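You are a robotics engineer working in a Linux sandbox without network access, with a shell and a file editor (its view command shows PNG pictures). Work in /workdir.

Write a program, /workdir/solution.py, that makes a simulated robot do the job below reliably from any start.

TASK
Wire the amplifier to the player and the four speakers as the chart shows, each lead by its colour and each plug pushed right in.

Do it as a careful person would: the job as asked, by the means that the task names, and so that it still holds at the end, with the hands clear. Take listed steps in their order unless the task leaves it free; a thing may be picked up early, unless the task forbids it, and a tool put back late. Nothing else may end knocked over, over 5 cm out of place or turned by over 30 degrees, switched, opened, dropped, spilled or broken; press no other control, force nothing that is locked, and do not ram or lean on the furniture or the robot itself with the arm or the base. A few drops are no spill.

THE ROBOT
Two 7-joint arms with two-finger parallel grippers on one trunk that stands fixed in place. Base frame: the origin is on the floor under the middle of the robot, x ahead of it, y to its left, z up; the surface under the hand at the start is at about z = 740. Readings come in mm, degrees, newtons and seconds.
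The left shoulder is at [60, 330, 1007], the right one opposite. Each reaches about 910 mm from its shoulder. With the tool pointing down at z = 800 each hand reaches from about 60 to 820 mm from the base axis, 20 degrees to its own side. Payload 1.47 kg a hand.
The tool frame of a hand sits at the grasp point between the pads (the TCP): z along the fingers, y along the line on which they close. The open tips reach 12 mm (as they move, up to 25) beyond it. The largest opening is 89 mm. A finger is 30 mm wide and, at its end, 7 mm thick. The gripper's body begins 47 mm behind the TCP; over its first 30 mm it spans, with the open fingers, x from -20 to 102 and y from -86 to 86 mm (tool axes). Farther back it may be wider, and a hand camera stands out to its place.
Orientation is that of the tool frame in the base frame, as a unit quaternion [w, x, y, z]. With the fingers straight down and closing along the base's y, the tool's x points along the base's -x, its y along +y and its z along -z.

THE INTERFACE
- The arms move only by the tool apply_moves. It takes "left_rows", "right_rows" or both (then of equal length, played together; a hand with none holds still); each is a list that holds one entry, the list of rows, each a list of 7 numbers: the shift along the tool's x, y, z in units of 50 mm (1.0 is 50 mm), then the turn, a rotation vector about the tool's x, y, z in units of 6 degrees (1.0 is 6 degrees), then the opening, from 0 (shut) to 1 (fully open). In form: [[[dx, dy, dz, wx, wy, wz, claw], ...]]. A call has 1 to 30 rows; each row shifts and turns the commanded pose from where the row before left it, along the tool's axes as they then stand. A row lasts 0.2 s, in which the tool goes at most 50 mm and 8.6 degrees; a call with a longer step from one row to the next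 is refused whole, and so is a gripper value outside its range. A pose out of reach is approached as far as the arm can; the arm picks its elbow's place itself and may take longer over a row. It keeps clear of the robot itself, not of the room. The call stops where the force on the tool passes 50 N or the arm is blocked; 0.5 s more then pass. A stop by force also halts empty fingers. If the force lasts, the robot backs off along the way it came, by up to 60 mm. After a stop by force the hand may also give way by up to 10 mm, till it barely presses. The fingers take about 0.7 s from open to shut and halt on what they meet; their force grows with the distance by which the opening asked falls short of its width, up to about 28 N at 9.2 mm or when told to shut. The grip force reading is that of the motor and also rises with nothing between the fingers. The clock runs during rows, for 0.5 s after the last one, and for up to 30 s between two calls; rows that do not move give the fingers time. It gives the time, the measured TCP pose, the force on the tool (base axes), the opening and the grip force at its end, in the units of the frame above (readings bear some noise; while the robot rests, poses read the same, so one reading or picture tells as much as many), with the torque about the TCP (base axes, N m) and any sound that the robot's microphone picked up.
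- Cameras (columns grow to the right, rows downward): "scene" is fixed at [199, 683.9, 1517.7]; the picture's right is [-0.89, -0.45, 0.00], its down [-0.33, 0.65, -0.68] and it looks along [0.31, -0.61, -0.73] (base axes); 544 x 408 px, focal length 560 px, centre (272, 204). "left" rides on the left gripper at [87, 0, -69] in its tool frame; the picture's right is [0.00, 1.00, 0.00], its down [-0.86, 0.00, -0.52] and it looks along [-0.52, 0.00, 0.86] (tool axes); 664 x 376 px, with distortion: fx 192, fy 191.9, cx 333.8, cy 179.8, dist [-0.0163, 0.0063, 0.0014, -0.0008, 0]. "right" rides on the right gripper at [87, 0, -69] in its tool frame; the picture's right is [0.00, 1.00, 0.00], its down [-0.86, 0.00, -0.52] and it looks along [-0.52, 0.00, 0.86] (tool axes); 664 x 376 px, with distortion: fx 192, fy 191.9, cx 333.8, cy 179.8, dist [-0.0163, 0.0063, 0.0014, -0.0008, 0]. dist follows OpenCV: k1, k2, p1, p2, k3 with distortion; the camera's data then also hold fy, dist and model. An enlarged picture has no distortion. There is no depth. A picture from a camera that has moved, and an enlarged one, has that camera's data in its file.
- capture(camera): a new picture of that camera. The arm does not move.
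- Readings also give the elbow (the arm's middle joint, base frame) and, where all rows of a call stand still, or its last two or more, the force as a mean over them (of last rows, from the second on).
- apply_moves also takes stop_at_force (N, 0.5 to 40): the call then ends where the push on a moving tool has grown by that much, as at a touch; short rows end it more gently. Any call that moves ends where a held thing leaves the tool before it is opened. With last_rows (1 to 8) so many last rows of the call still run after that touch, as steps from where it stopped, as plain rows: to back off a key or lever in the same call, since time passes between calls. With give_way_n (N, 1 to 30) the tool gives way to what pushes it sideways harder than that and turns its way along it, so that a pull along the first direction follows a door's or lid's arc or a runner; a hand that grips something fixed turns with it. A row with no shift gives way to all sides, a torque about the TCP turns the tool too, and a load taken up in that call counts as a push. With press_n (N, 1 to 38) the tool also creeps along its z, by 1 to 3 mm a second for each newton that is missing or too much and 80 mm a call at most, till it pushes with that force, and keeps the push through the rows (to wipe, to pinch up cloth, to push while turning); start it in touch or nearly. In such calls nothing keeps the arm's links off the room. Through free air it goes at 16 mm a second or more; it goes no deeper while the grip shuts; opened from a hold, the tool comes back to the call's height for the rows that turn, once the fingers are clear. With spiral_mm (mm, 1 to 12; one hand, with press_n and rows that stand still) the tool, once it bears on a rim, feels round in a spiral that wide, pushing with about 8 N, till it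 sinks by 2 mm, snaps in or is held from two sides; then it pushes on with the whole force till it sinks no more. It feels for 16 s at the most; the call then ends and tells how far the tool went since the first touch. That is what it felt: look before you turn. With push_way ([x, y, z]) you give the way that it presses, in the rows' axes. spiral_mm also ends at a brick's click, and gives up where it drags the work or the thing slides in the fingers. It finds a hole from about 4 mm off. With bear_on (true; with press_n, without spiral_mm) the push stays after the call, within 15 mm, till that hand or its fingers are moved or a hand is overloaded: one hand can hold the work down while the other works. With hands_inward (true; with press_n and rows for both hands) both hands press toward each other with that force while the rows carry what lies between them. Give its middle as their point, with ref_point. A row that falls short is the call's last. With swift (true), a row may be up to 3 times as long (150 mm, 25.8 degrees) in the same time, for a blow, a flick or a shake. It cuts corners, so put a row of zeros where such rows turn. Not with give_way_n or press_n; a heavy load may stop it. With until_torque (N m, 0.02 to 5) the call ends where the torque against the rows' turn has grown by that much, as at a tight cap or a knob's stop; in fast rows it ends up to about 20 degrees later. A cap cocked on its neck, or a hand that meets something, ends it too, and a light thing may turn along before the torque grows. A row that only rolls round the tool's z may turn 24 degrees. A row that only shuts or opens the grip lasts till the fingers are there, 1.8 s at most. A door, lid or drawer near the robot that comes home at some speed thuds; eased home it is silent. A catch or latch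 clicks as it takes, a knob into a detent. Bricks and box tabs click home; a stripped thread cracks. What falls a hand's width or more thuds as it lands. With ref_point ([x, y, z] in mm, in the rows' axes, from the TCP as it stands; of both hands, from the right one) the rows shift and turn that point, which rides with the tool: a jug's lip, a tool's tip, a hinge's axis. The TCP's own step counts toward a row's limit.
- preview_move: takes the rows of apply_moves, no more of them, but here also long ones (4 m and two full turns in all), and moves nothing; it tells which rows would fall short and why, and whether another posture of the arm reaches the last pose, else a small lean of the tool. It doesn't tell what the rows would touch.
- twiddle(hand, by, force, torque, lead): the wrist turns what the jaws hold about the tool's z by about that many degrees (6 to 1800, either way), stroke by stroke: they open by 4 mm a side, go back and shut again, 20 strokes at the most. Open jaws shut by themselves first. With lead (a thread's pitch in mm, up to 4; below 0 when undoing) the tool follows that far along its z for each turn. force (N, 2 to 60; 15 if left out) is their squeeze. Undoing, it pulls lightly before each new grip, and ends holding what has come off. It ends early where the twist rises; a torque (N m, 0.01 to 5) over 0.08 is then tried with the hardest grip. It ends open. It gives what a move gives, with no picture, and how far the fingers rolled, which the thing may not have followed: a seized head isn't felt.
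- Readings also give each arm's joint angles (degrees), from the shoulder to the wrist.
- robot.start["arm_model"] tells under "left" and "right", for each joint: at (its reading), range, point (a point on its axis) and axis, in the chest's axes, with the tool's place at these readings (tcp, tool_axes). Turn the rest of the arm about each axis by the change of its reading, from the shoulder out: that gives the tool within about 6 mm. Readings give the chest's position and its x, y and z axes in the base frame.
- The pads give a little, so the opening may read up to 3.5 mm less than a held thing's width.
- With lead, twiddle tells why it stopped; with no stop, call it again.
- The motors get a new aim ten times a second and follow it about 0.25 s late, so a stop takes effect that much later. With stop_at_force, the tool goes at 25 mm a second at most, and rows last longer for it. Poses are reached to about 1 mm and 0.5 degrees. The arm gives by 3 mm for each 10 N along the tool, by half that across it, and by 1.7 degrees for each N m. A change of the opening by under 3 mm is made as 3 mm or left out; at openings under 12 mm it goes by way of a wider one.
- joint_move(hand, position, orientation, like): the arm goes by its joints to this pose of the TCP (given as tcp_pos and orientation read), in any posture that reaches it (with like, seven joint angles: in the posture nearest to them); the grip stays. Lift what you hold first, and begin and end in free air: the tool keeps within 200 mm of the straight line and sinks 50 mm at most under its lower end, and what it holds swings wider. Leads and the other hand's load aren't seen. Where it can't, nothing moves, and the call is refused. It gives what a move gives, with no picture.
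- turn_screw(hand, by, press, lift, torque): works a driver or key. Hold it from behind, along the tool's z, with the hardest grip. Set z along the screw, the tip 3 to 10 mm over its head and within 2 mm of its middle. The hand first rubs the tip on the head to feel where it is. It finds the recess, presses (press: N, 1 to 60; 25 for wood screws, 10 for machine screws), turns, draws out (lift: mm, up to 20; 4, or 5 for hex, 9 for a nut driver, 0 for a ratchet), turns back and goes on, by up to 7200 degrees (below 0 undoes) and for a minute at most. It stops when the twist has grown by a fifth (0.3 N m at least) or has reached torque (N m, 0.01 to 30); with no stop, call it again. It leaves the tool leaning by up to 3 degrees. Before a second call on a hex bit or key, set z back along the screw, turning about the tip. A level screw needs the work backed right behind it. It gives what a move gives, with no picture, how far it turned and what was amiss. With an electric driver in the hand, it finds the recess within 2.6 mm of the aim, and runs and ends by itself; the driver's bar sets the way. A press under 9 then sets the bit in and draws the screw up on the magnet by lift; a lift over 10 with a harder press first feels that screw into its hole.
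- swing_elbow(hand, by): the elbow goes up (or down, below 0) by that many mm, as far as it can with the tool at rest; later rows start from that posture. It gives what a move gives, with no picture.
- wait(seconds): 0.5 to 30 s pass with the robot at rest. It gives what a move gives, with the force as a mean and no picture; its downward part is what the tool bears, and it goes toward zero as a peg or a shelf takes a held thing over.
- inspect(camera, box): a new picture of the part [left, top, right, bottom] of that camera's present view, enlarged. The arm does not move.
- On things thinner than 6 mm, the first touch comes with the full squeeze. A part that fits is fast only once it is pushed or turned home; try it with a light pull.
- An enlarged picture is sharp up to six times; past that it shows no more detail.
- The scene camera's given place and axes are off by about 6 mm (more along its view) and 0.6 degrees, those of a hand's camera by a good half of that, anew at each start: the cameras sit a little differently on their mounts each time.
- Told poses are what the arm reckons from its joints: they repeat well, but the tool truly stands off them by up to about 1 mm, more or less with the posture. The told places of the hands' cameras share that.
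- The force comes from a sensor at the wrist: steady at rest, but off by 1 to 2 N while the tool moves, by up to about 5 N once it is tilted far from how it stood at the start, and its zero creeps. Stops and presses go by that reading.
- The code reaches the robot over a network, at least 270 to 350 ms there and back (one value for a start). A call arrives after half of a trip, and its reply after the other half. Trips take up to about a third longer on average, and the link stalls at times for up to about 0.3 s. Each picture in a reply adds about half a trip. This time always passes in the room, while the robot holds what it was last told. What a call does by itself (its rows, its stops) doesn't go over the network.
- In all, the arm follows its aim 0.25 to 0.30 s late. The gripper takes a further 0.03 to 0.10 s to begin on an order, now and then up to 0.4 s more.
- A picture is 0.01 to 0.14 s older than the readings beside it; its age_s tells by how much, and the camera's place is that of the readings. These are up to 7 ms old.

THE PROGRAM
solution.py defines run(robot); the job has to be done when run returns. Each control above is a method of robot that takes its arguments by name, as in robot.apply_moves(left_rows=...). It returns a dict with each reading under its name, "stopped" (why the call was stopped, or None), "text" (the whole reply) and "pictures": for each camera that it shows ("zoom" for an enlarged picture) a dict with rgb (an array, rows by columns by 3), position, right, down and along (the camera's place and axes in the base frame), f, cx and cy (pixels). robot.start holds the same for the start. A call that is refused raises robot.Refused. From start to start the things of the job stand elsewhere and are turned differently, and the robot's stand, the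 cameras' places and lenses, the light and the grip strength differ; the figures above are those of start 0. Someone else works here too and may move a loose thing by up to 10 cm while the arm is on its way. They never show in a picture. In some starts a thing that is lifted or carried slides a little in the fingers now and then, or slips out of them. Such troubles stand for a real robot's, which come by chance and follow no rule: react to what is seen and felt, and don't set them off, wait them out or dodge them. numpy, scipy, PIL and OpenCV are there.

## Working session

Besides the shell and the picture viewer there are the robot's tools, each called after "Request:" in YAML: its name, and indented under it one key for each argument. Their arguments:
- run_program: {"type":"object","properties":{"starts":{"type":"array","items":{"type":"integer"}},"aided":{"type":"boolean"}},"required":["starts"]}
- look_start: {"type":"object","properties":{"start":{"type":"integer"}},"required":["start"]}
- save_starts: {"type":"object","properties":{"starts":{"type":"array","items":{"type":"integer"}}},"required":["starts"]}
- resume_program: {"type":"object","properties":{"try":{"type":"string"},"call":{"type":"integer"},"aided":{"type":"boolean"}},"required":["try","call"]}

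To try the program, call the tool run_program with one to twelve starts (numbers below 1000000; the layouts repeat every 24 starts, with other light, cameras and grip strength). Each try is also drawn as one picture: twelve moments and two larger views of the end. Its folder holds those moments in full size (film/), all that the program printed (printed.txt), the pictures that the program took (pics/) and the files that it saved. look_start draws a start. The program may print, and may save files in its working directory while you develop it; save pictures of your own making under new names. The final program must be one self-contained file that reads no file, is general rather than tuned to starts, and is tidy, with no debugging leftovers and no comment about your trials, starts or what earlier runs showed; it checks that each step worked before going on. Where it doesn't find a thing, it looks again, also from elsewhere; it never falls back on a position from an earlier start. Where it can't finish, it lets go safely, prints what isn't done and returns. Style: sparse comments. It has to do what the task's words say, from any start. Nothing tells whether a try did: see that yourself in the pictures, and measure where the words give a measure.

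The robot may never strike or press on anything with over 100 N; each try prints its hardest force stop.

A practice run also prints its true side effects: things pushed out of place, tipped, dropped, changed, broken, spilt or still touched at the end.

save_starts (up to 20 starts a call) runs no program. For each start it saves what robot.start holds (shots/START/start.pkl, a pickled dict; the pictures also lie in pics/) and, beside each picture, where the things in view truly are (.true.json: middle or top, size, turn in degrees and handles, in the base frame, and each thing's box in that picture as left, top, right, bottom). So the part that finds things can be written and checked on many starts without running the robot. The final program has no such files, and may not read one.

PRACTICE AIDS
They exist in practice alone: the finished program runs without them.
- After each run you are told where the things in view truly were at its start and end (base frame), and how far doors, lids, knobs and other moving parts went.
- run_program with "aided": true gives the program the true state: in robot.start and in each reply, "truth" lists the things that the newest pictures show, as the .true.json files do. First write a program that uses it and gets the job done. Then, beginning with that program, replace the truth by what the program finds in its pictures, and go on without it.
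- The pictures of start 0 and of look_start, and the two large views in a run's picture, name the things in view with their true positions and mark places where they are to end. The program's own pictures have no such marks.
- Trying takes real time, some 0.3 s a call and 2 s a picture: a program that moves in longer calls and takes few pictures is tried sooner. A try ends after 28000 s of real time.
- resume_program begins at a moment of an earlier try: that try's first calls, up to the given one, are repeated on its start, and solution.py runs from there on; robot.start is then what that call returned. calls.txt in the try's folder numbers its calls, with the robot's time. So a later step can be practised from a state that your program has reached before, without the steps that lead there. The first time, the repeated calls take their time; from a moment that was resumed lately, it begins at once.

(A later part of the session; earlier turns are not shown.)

```bash
cd /workdir && ls && ls runs | tail -20 && cat build.sh && cat src/a_vision.py
```

```text
build.sh
pics
runs
shots
solution.py
src
start0
tmp
010_start6
011_start0
011_start1
011_start10
011_start11
011_start2
011_start3
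011_start4
011_start5
011_start6
011_start7
011_start8
011_start9
012_start0
013_start0
014_start0
015_start0
015_start1
015_start10
015_start4
#!/bin/bash
cd /workdir
if [ "$1" = final ]; then cat src/a_vision.py src/b_hand.py src/c_job.py | grep -v '# DBG$' > solution.py
else cat src/a_vision.py src/b_hand.py src/c_job.py src/z_dbg.py $1 > solution.py; fi
python -c "import ast;ast.parse(open('solution.py').read())" && wc -l solution.py
"""Wire the amplifier to the player and the four speakers. Units: mm, degrees, newtons."""
from dataclasses import dataclass
from functools import lru_cache
from itertools import product

import cv2
import numpy as np
from PIL import Image, ImageDraw, ImageFont
from scipy.ndimage import map_coordinates
from scipy.spatial.transform import Rotation

TABLE = 740.0
SOCKET_Z = TABLE + 45
DEPTH = 80.0
UP = np.array([0.0, 0.0, 1.0])

# A plug, measured from the middle of its barrel.
RADIUS, BARREL, PIN_TIP, BOOT = 6.0, 13.0, 27.0, 24.0

SPEAKERS = ("FL", "RL", "FR", "RR")
ROW = ("FL", "RL", "AMPLIFIER", "PLAYER", "FR", "RR")
WIDTH = {"AMPLIFIER": 260.0, "PLAYER": 100.0, **dict.fromkeys(SPEAKERS, 70.0)}
HEIGHT = {"AMPLIFIER": 72.0, "PLAYER": 72.0, **dict.fromkeys(SPEAKERS, 100.0)}

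# The chart: each lead's two sockets, as (device, offset to the left of its middle).
CHART = {
    "blue": (("AMPLIFIER", 63.0), ("RL", 0.0)),
    "red": (("AMPLIFIER", -21.0), ("PLAYER", -22.0)),
    "white": (("AMPLIFIER", 21.0), ("PLAYER", 22.0)),
    "yellow": (("AMPLIFIER", -63.0), ("FR", 0.0)),
    "green": (("AMPLIFIER", 105.0), ("FL", 0.0)),
    "purple": (("AMPLIFIER", -105.0), ("RR", 0.0)),
}
HUES = {"red": 30, "yellow": 80, "green": 166, "blue": -107, "purple": -57}


# ---------------------------------------------------------------- geometry

def wrap(angle):
    return (angle + 180) % 360 - 180


def unit(v):
    return v / np.linalg.norm(v, axis=-1, keepdims=True)


def heading(yaw, pitch=0.0):
    yaw, pitch = np.broadcast_arrays(np.radians(yaw), np.radians(pitch))
    return np.stack([np.cos(yaw) * np.cos(pitch), np.sin(yaw) * np.cos(pitch), np.sin(pitch)], -1)


def left_of(yaw):
    return heading(np.add(yaw, 90))


def box(xs, ys, zs):
    return np.array([(x, y, z) for x in xs for y in ys for z in zs], float)


def climb(score, start, spread, rounds=8, count=160):
    """Maximise a vectorised score near start (cross-entropy method)."""
    rng = np.random.default_rng(0)
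    best, mean, spread = np.array(start, float), np.array(start, float), np.array(spread, float)
    for _ in range(rounds):
        trials = np.vstack([best, mean, mean + spread * rng.standard_normal((count, len(mean)))])
        values = score(trials)
        elite = trials[np.argsort(-values)[:count // 10]]
        best, mean, spread = elite[0], elite.mean(0), 0.7 * elite.std(0) + 0.3 * spread
    return best, values.max()


@dataclass
class Device:
    name: str
    x: float  # x, y: the middle of the face that bears the sockets
    y: float
    yaw: float

    def point(self, back=0.0, left=0.0, z=TABLE):
        back, left, z = (np.asarray(v, float)[..., None] for v in (back, left, z))
        return np.array([self.x, self.y, 0]) + back * heading(self.yaw) + left * left_of(self.yaw) + z * UP

    def corners(self, z=TABLE):
        half = WIDTH[self.name] / 2
        return self.point([0, 0, DEPTH, DEPTH], [-half, half, half, -half], z)

    def distance(self, points):
        """Level distance from the footprint, negative inside it."""
        d = points - self.point(DEPTH / 2)
        out = np.abs(np.stack([d @ heading(self.yaw), d @ left_of(self.yaw)], -1))
        out -= [DEPTH / 2, WIDTH[self.name] / 2]
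        return np.linalg.norm(np.maximum(out, 0), axis=-1) + np.minimum(out.max(-1), 0)


@dataclass
class Plug:
    pos: np.ndarray
    yaw: float
    pitch: float = 0.0
    score: float = 0.0

    def point(self, ahead):
        return self.pos + np.asarray(ahead, float)[..., None] * heading(self.yaw, self.pitch)

    def distance(self, points):
        """Level distance from the barrel's axis."""
        ahead = np.clip((points - self.pos) @ heading(self.yaw), -BARREL - 3, BARREL)
        return np.linalg.norm((points - self.point(ahead))[..., :2], axis=-1)


# ------------------------------------------------------------------ vision

class View:
    """An undistorted picture with its camera's pose."""

    def __init__(self, picture, shift=(0, 0, 0), turn=(0, 0, 0), cast=(1, 1, 1)):
        self.rgb = cv2.GaussianBlur(np.float32(picture["rgb"]) / np.float32(cast), (0, 0), 0.7)
        self.grey = self.rgb.mean(2)
        self.origin = np.array(picture["position"]) + shift
        axes = np.array([picture[k] for k in ("right", "down", "along")]).T
        self.axes = axes @ Rotation.from_rotvec(turn, degrees=True).as_matrix()
        self.f = picture["f"]
        self.centre = np.array([picture["cx"], picture["cy"]]) - 0.5
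        self.open = np.ones(self.grey.shape, "f4")

    def hide(self, points):
        """Leave what the hull of these points covers out of the search for leads."""
        uv = np.clip(self.project(points), -3000, 3000)
        cv2.fillConvexPoly(self.open, cv2.convexHull(np.int32(uv)), 0)

    def project(self, points):
        d = (points - self.origin) @ self.axes
        return self.f * d[..., :2] / np.maximum(d[..., 2:], 1) + self.centre

    def sees(self, points):
        uv = self.project(points)
        return ((uv > 1) & (uv < np.array(self.grey.shape[::-1]) - 2)).all(-1)

    def sample(self, image, points):
        uv = self.project(points)
        return map_coordinates(image, [uv[..., 1], uv[..., 0]], order=1, mode="nearest")

    def plan(self, image, xs, ys, z):
        """The image as it would lie on a level plane: rows along x, columns along y."""
        grid = np.stack(np.broadcast_arrays(xs[:, None], ys[None], z), -1)
        uv = np.float32(self.project(grid))
        return cv2.remap(image, uv[..., 0], uv[..., 1], cv2.INTER_LINEAR)

    def along_ray(self, point, z):
        d = point - self.origin
        return self.origin + d * (z - self.origin[2]) / d[2]

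    def chroma(self):
        r, g, b = np.moveaxis(self.rgb, 2, 0)
        return (r - g) / 2 ** 0.5, (r + g - 2 * b) / 6 ** 0.5

    def background(self):
        """Brightness of the table round each pixel."""
        small = np.uint8(np.clip(cv2.resize(self.grey, None, fx=0.2, fy=0.2, interpolation=cv2.INTER_AREA), 0, 255))
        smooth = cv2.GaussianBlur(np.float32(cv2.medianBlur(small, 25)), (0, 0), 2)
        return np.maximum(cv2.resize(smooth, self.grey.shape[::-1]), 0.6 * np.percentile(small, 80))

    def ink(self, colour):
        """How much each pixel looks like that lead, from about 0 to 1."""
        a, b = self.chroma()
        size, level = np.hypot(a, b), self.background()
        if colour == "white":
            plain = np.clip(2 - size / level / 0.1, 0, 1)
            return np.clip((self.grey / level - 1) / 0.3, -0.3, 1) * plain * self.open
        off = np.abs(wrap(np.degrees(np.arctan2(b, a)) - HUES[colour]))
        return np.clip(size / level / 0.35, 0, 1) * np.clip((24 - off) / 10, 0, 1) * self.open


def finger_outline(width):
    """Points just inside and just outside the open fingers' outline, in the tool frame."""
    h = width / 2
    edges = (((15, h + 3, 11), (15, h + 6, 11), (0.6, 0, 0.7)),
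             ((-9, h, 11), (10, h, 11), (0, -0.8, 0.3)),
             ((-14.8, h, 1), (-14.8, h, 8), (0, -0.9, 0)),
             ((15.6, h + 7, -3), (15.6, h + 7, 9), (0, 0.9, 0)))
    points = np.vstack([np.linspace(a, b, 10) for a, b, _ in edges])
    normals = np.repeat([n for _, _, n in edges], 10, 0)
    points, normals = (np.vstack([v, v * [1, -1, 1]]) for v in (points, normals))
    return points, normals


def fit_camera(picture, tcp, frame, width):
    """The camera's true offset (tool frame) and roll, from where its own fingers show."""
    view = View(picture)
    points, normals = (v @ frame.T for v in finger_outline(width))
    level = np.percentile(view.grey, 75)

    def score(trials, reach):
        seen = tcp + points - (trials[:, :3] @ frame.T)[:, None] - view.origin
        seen -= np.radians(trials[:, 3, None, None]) * np.cross(view.axes[:, 2], seen)
        step = [view.sample(view.grey, view.origin + seen + k * reach * normals) for k in (1, -1)]
        return np.clip((step[0] - step[1]) / level, -0.2, 0.8).mean(1)

    grid = np.mgrid[-12:13:1.5, -12:13:1.5, -14:15:1.5, 0:1].reshape(4, -1).T
    best = grid[score(grid, 1.5).argmax()]
    best, _ = climb(lambda t: score(t, 0.8), best, (1, 1, 1, 0.3))
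    best, quality = climb(lambda t: score(t, 0.35), best, (0.4, 0.4, 0.4, 0.2))
    table = view.rgb[(view.grey > 0.8 * level) & (view.grey < 1.1 * level)]
    cast = np.median(table / table.mean(1, keepdims=True), 0)
    return best[:3], (0, 0, best[3]), cast, quality


def lettering(text, width, height):
    canvas = Image.new("L", (800, 160))
    ImageDraw.Draw(canvas).text((20, 20), text, 255, ImageFont.load_default(100), stroke_width=3)
    return np.float32(canvas.crop(canvas.getbbox()).resize((width, height), Image.LANCZOS)) / 255


@lru_cache(None)
def top_pattern(name):
    """A device's top, at 1 pixel a mm: rows run back from the face, columns to the left."""
    speaker = name in SPEAKERS
    top = np.zeros((4 * 76, 4 * 64) if speaker else (4 * 28, 4 * 88), "f4")
    top[4 * 56:] = 0.7
    text = lettering(name, *{"AMPLIFIER": (276, 38), "PLAYER": (198, 38)}.get(name, (112, 64)))
    row, col = (105 if speaker else 58) - text.shape[0] // 2, (top.shape[1] - text.shape[1]) // 2 - 3 * speaker
    top[row:row + text.shape[0], col:col + text.shape[1]] = text[::-1, ::-1]
    return cv2.resize(cv2.GaussianBlur(top, (0, 0), 2.5), None, fx=0.25, fy=0.25, interpolation=cv2.INTER_AREA)


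def fit_device(view, guess, label_only=False):
    """Refine a device's place by its top. Also gives the match, 1 at best."""
    top = top_pattern(guess.name)
    back, left = np.indices(top.shape) + np.array([0.5, 0.5 - top.shape[1] / 2])[:, None, None]
    busy = np.abs(cv2.Laplacian(cv2.blur(top, (3, 3)), -1)) > 0.005
    keep = (busy | (np.arange(top.size).reshape(top.shape) % 5 == 0)) & (back > 4)
    if label_only:
        keep = (np.abs(back - 26) < 11) & (np.abs(left) < 18)
    back, left, model = back[keep], left[keep], unit(top[keep] - top[keep].mean())
    z = TABLE + HEIGHT[guess.name]

    def score(trials):
        seen = view.sample(view.grey, np.array([Device(guess.name, *t).point(back, left, z) for t in trials]))
        seen -= seen.mean(1, keepdims=True)
        return seen @ model / (np.linalg.norm(seen, axis=1) + 1)

    best, quality = climb(score, (guess.x, guess.y, guess.yaw), (0.8, 0.8, 1.5), 6, 50)
    return Device(guess.name, *best), quality


def match_turned(plan, pattern, anchor, yaws, count, normalise=False):
    """The best matches of a pattern in a plan, as (value, row, column, yaw) of its anchor pixel."""
    reach = int(np.hypot(*np.maximum(anchor, np.subtract(pattern.shape, anchor)))) + 1
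    best, best_yaw = np.full(plan.shape, -9, "f4"), np.zeros(plan.shape)
    for yaw in yaws:
        turn = cv2.getRotationMatrix2D(anchor[::-1], yaw, 1)
        turn[:, 2] += reach - np.array(anchor[::-1])
        kernel, mask = (cv2.warpAffine(a, turn, (2 * reach + 1,) * 2) for a in (pattern, np.ones_like(pattern)))
        value = cv2.filter2D(plan, -1, kernel)
        if normalise:
            mean, square = (cv2.filter2D(a, -1, mask / pattern.size) for a in (plan, plan ** 2))
            value = (value / pattern.size - mean * pattern.mean()) / pattern.std()
            value /= np.sqrt(np.maximum(square - mean ** 2, 200))
        best_yaw[value > best] = yaw
        best = np.maximum(best, value)
    found = []
    for _ in range(count):
        row, col = np.unravel_index(best.argmax(), best.shape)
        found.append((float(best[row, col]), row, col, best_yaw[row, col]))
        cv2.circle(best, (int(col), int(row)), 30 if normalise else 11, -9, -1)
    return found


def find_devices(view, xs, ys):
    """The devices whose tops show whole in the view: name -> (device, match)."""
    found = {}
    for kind in ("AMPLIFIER", "PLAYER", "RL"):
        top, z = top_pattern(kind), TABLE + HEIGHT[kind]
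        anchor = ((top.shape[0] - 1) / 2, (top.shape[1] - 1) / 2)
        yaws, count = (range(-48, 49, 8), 4) if kind in SPEAKERS else (range(-30, 31, 4), 2)
        for value, row, col, yaw in match_turned(view.plan(view.grey, xs, ys, z), top, anchor, yaws, count, True):
            if value < 0.55:
                break
            x, y, _ = np.array([xs[row], ys[col], 0]) - top.shape[0] / 2 * heading(yaw)
            device, quality = fit_device(view, Device(kind, x, y, yaw))
            if kind in SPEAKERS and quality > 0.7:
                labels = {name: fit_device(view, Device(name, device.x, device.y, device.yaw), True)[1]
                          for name in SPEAKERS}
                device.name = max(labels, key=labels.get)
                device, quality = fit_device(view, device)
                quality = min(quality, labels[device.name])
            whole = view.sees(device.point([5, 5, top.shape[0] - 12], [-30, 30, 0], z)).all()
            if whole and quality > max(0.76, found.get(device.name, (0, 0))[1]):
                found[device.name] = device, quality
    return found


@lru_cache(None)
def plug_pattern():
    ahead, side = np.mgrid[-40:31, -15:16]
    side = np.abs(side)
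    parts = ((1.0, (np.abs(ahead) <= 12) & (side <= 4)),
             (0.25, (ahead <= -16) & (ahead >= -32) & (side <= 1)),
             (-0.6, (np.abs(ahead) <= 12) & (side >= 10) & (side <= 12)),
             (-0.3, (ahead <= -19) & (ahead >= -30) & (side >= 6) & (side <= 8)),
             (-0.6, (ahead >= 19) & (ahead <= 26) & (side <= 6)))
    return np.float32(sum(weight * part / part.sum() for weight, part in parts))


def find_plugs(view, colour, xs, ys):
    """Things shaped like a plug of that colour, best first, placed as if they lay on the table."""
    z = TABLE + RADIUS
    plan = view.plan(view.ink(colour), xs, ys, z)
    plugs = []
    for value, row, col, yaw in match_turned(plan, plug_pattern(), (40, 15), range(0, 360, 10), 6):
        plug = Plug(np.array([xs[row], ys[col], z]), wrap(yaw), 0.0, value)
        if value > 0.72 and all(other.distance(plug.pos) > 9 for other in plugs):
            plugs.append(plug)
    return plugs


def barrel_outline(origin, trials):
    """Points on the barrel's outline as seen from origin, and the way out at each."""
    pos, axis = trials[:, None, :3], heading(trials[:, 3], trials[:, 4])[:, None]
    sight = unit(pos - origin)
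    side = unit(np.cross(axis, sight))
    rise = np.cross(axis, side) * np.sign((axis * sight).sum(-1, keepdims=True))
    along = np.linspace(-11, 11, 10)[:, None]
    front, rear = np.linspace(-0.8, 0.8, 10)[:, None], np.array([-0.8, -0.72, 0.72, 0.8])[:, None]
    parts = [(along * axis + k * RADIUS * side, k * side) for k in (1, -1)]
    for end, across in ((1, front), (-1, rear)):
        rim = RADIUS * (across * side + end * np.sqrt(1 - across ** 2) * rise)
        parts.append((end * BARREL * axis + rim, end * axis))
    return (pos + np.concatenate([p for p, _ in parts], 1),
            np.concatenate([np.broadcast_to(n, p.shape) for p, n in parts], 1))


def fit_plug(views, colour, guess, spread):
    inks = [view.ink(colour) for view in views]

    def score(trials, reach):
        total = -0.0002 * np.abs(trials[:, 4])
        for view, ink in zip(views, inks):
            points, out = barrel_outline(view.origin, trials)
            total += (view.sample(ink, points - reach * out) - view.sample(ink, points + reach * out)).mean(1)
        return total / len(views)

    best, _ = climb(lambda t: score(t, 1.6), (*guess.pos, guess.yaw, guess.pitch), spread)
    best, quality = climb(lambda t: score(t, 0.6), best, 0.35 * np.array(spread))
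    return Plug(best[:3], wrap(best[3]), best[4], quality)


def crossing(lines):
    """The point nearest to lines given as (point, direction)."""
    weights = [np.eye(3) - np.outer(unit(d), unit(d)) for _, d in lines]
    return np.linalg.solve(sum(weights), sum(w @ p for w, (p, _) in zip(weights, lines)))


def fit_socket(view, guess, yaw, visible=None):
    """The middle of the ring near guess, on its level, and how clearly it shows."""
    angles = np.linspace(0, 2 * np.pi, 48, endpoint=False)[:, None]
    spokes = np.cos(angles) * left_of(yaw) + np.sin(angles) * UP
    spokes, radii = np.vstack([spokes, spokes[::3]]), np.repeat([8.1, 2.8], [48, 16])[:, None]
    steps = np.array([heading(yaw), left_of(yaw)])
    image = np.log(view.grey + 10)

    def score(trials):
        middle = guess + (trials @ steps)[:, None]
        inner, ring, outer = (view.sample(image, middle + (radii + d) * spokes) for d in (-1.2, 0, 1.2))
        weight = np.ones(ring.shape) if visible is None else visible(middle + radii * spokes)
        return (np.clip(ring - np.maximum(inner, outer), -0.1, 0.25) * weight).sum(1) / (weight.sum(1) + 8) / 0.25

    grid = np.mgrid[-12:12.1:0.6, -8:8.1:0.5].reshape(2, -1).T
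    best, quality = climb(score, grid[score(grid).argmax()], (0.5, 0.4), 3, 60)
    return guess + best @ steps, quality


def barrel_end(view, colour, top, way, offsets):
    """How far along way from top the barrel's colour ends, seen against a dark panel."""
    a, b = view.chroma()
    hue = np.radians(HUES.get(colour, 0))
    image = view.grey if colour == "white" else a * np.cos(hue) + b * np.sin(hue)
    across = np.array([-2.8, -2.2, 2.2, 2.8])[:, None]
    rim = top + across * np.cross(UP, way) - across ** 2 / (2 * RADIUS) * UP
    before, after = (view.sample(image, rim + (offsets[:, None, None] + d) * way).mean(1) for d in (-0.8, 0.8))
    drop = (before - after) / (np.abs(before).max() + 5)
    return offsets[drop.argmax()], drop.max()
```

```bash
cd /workdir && cat src/b_hand.py && cat src/z_dbg.py
```

```text
# ------------------------------------------------------------------- hands

FULL_OPENING = 88.9
SAFE_Z = TABLE + 150


class Setback(Exception):
    """A step did not work; the caller lets go, looks again and tries anew."""


def tool_frame(yaw, pitch=0.0):
    """Fingers down, the camera behind; a held plug points along yaw and pitch."""
    return Rotation.from_euler("ZY", [yaw, -pitch], degrees=True).as_matrix() @ np.diag([-1.0, 1, -1])


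def finger_reach(opening):
    """How far the fingertips stand beyond the TCP."""
    return np.sqrt(55 ** 2 - (opening / 2 - 9) ** 2) - 30


class Hand:
    """One arm. Its yaw is not wrapped, as the wrist has a little under one turn of travel."""

    def __init__(self, robot, side):
        self.robot, self.side, self.sign = robot, side, 1 if side == "left" else -1
        self.reply = robot.start
        self.shoulder = np.add(robot.start["chest position"], robot.start["arm_model"][side]["point"][0])
        self.lens = robot.start["pictures"][side]
        self.mount = (self.frame.T @ (self.lens["position"] - self.pos),
                      self.frame.T @ np.array([self.lens[k] for k in ("right", "down", "along")]).T)
        self.shift, self.roll, self.cast = np.zeros(3), (0, 0, 0), (1, 1, 1)
        self.opening = FULL_OPENING
        self.resume()

    def reading(self, name):
        return np.array(self.reply[f"{self.side}_{name}"])

    @property
    def pos(self):
        return self.reading("tcp_pos")

    @property
    def frame(self):
        return Rotation.from_quat(np.roll(self.reading("orientation"), -1)).as_matrix()

    @property
    def width(self):
        return float(self.reading("grip_width"))

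    def resume(self):
        """Go on from where the tool really is."""
        self.aim, self.aim_frame = self.pos, self.frame
        rough = self.bearing(self.pos) + self.sign * (self.reading("joint angles")[6] + 180)
        self.yaw = rough + wrap(np.degrees(np.arctan2(-self.frame[0, 1], self.frame[1, 1])) - rough)
        self.pitch = np.degrees(np.arcsin(-self.frame[2, 0]))

    def bearing(self, pos):
        return np.degrees(np.arctan2(pos[1] - self.shoulder[1], pos[0] - self.shoulder[0]))

    def strain(self, pos, yaw):
        """0 for an easy pose, 1 at the limit of the arm's stretch or of its wrist."""
        stretch = (np.linalg.norm((pos - self.shoulder)[:2]) - 560) / 140
        wrist = (abs(self.sign * (yaw - self.bearing(pos)) - 180) - 175) / 45
        return max(stretch, 0) + max(wrist, 0)

    def settle(self):
        """Rows are steps from the last aim, which is not told: keep its estimate near the readings."""
        miss = self.pos - self.aim
        turn = Rotation.from_matrix(self.aim_frame.T @ self.frame).as_rotvec()
        self.aim = self.aim + miss * (1.0 if np.linalg.norm(miss) > 2 else 0.4)
        share = 1.0 if np.degrees(np.linalg.norm(turn)) > 1 else 0.3
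        self.aim_frame = self.aim_frame @ Rotation.from_rotvec(share * turn).as_matrix()

    def play(self, rows, **options):
        """Run rows; False if they were cut short."""
        for first in range(0, len(rows), 30):
            self.reply = self.robot.apply_moves(**{f"{self.side}_rows": [rows[first:first + 30]]}, **options)
            cut_short = bool(self.reply["stopped"]) or "out of reach" in self.reply["text"]
            trace(self, rows, options)  # DBG
            if cut_short or "press_n" in options:
                self.resume()
                return not cut_short
        if np.any(np.array(rows)[:, :6]) and np.linalg.norm(self.reading("ft_force")) < 3:
            self.settle()
        return True

    def move(self, pos=None, yaw=None, pitch=None, opening=None, step=45.0, **options):
        """Go in a straight line, step mm a row. False if the move was cut short."""
        pos = self.aim if pos is None else np.array(pos, float)
        angles = np.array([self.yaw if yaw is None else yaw, self.pitch if pitch is None else pitch])
        self.opening = self.opening if opening is None else opening
        turn = angles - (self.yaw, self.pitch)
        count = int(max(1, np.ceil(np.linalg.norm(pos - self.aim) / step), np.ceil(np.hypot(*turn) / 7)))
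        rows, shift, frame = [], (pos - self.aim) / count, self.aim_frame
        for i in range(count - 1, -1, -1):
            ahead = tool_frame(*(angles - turn * i / count))
            spin = Rotation.from_matrix(frame.T @ ahead).as_rotvec(degrees=True)
            rows.append(np.r_[frame.T @ shift / 50, spin / 6, self.opening / FULL_OPENING].tolist())
            frame = ahead
        self.aim, self.aim_frame, (self.yaw, self.pitch) = pos, frame, angles
        return self.play(rows, **options)

    def spin(self, yaw):
        """Turn on the spot, with the fingers straight down."""
        turn = yaw - self.yaw
        count = int(abs(turn) // 22) + 1
        self.yaw, self.aim_frame = yaw, self.aim_frame @ Rotation.from_euler("z", -turn, degrees=True).as_matrix()
        self.play([[0.0] * 5 + [-turn / count / 6, self.opening / FULL_OPENING]] * count)

    def go(self, *target, **options):
        if not self.move(*target, **options):
            raise Setback(f"the {self.side} hand was held up")

    def stay(self, rows=1, opening=None, **options):
        self.opening = self.opening if opening is None else opening
        return self.play([[0.0] * 6 + [self.opening / FULL_OPENING]] * rows, **options)

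    def rise(self, z=SAFE_Z):
        if self.aim[2] < z - 1:
            self.move([*self.aim[:2], z])

    def travel(self, pos, yaw, pitch=0.0, opening=None):
        """Take the empty hand over the tops of the things to a pose; wide turns are made well back."""
        self.rise(min(SAFE_Z, pos[2]))
        if abs(yaw - self.yaw) > 130:
            self.go([350, (self.aim[1] + pos[1]) / 2, max(SAFE_Z + 30, pos[2])], self.easy_yaw(pos, self.yaw), 0)
            self.spin(self.easy_yaw(self.aim, yaw))
        self.go(pos, yaw, pitch, opening)

    def easy_yaw(self, pos, yaw):
        """The nearest yaw that leaves the wrist off its stops."""
        middle = self.bearing(pos) + 180 * self.sign
        return float(np.clip(yaw, middle - 170, middle + 170))

    def forward_yaw(self, pos):
        """An easy yaw that faces the devices."""
        options = [self.easy_yaw(pos, turn) for turn in (0, 360 * self.sign)]
        return min(options, key=lambda yaw: max(abs(wrap(yaw)), 22) + abs(yaw - self.yaw) / 100)

    def park(self):
        pos = self.shoulder + [250, 150 * self.sign, 20]
        if np.linalg.norm(self.aim - pos) > 20:
            self.rise()
            self.move(pos, self.easy_yaw(pos, self.yaw), 0)

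    def picture(self, points):
        """An enlarged picture that takes in these points."""
        seen = ((np.array(points) - self.pos) @ self.frame - self.mount[0] - self.shift) @ self.mount[1]
        uv = self.lens["f"] * seen[:, :2] / np.maximum(seen[:, 2:], 20) + (self.lens["cx"], self.lens["cy"])
        whole = np.array(self.lens["rgb"].shape[1::-1])
        uv = np.clip(uv, 0, whole)
        size = whole * np.clip((np.ptp(uv, axis=0) / whole).max(), 1 / 6, 1)
        corner = np.clip((uv.min(0) + uv.max(0) - size) / 2, 0, whole - size)
        return self.robot.inspect(camera=self.side, box=[int(v) for v in (*corner, *(corner + size))])["pictures"]["zoom"]

    def look(self, points):
        picture = self.picture(points)
        keep(self, picture)  # DBG
        return View(picture, self.frame @ self.shift, self.roll, self.cast)

    def calibrate(self):
        """Find the camera's true place from the open fingers, seen against the table."""
        for x, y in ((345, 200), (300, 280), (380, 130)):
            pos = np.array([x, y * self.sign + 60, TABLE + 165])
            self.travel(pos, self.forward_yaw(pos), -22, FULL_OPENING)
            around = self.pos + box((-28, 28), (-62, 62), (0, 18)) @ self.frame.T
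            shift, roll, cast, quality = fit_camera(self.picture(around), self.pos, self.frame, self.width)
            note("calibrated", self.side, shift, roll, cast, quality)  # DBG
            if quality > 0.25:
                self.shift, self.roll, self.cast = shift, roll, cast
                return
        raise Setback(f"the {self.side} camera does not show its fingers")

    def between_fingers(self, view):
        """A test of whether points show through the gap between the fingers."""
        eye, frame, pos, half = (view.origin - self.pos) @ self.frame, self.frame, self.pos, self.width / 2

        def visible(points):
            sight = (points - pos) @ frame - eye
            return np.abs(eye[1] + sight[..., 1] * (-15 - eye[0]) / sight[..., 0]) < half - 0.8
        return visible


import time as _time, pickle as _pickle
_T0 = _time.time()
_N = [0, 0.0]
def _f(v):
    if isinstance(v, (float, np.floating)): return '%.2f' % v if abs(v) < 3 else '%.1f' % v
    if isinstance(v, dict): return ' '.join('%s%s' % (k, _f(x)) for k, x in v.items())
    if isinstance(v, Plug): return _f([v.pos, v.yaw, v.pitch, v.score])
    if isinstance(v, (list, tuple, np.ndarray)): return '(' + ','.join(_f(x) for x in v) + ')'
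    return str(v)
def _log(s):
    with open('log.txt', 'a') as f: f.write(s + '\n')
def note(*a):
    _log('[%d] ' % _N[1] + ' '.join(_f(v) for v in a))
def trace(h, rows, options):
    r = h.reply; _N[1] = r['time_s']
    odd = [l[:150] for l in r['text'].split('\n') if not l.startswith(('left_', 'right_', 'chest', 'time_s')) and 'allow a turn' not in l and 'stops so far' not in l]
    _log('    %s t%.0f n%d aim%s yaw%.0f/%.0f at%s F%s T%s w%.1f j%s %s %s' % (h.side[0], r['time_s'], len(rows), _f(h.aim), h.yaw, h.pitch, _f(h.pos), _f(h.reading('ft_force')), _f(h.reading('ft_torque')), h.width,
         ','.join('%.0f' % v for v in h.reading('joint angles')), options or '', odd or ''))
def keep(h, picture):
    _N[0] += 1
    p = dict(picture); p['rgb'] = cv2.imencode('.png', picture['rgb'])[1]
    with open('views.pkl', 'ab') as f: _pickle.dump((_N[0], p, h.frame @ h.shift, h.roll, h.cast, h.pos, h.frame, h.width, h.side), f)
    _log('    view %d' % _N[0])
def print(*a):
    import builtins
    builtins.print(*a); _log('!! ' + ' '.join(map(str, a)))
```

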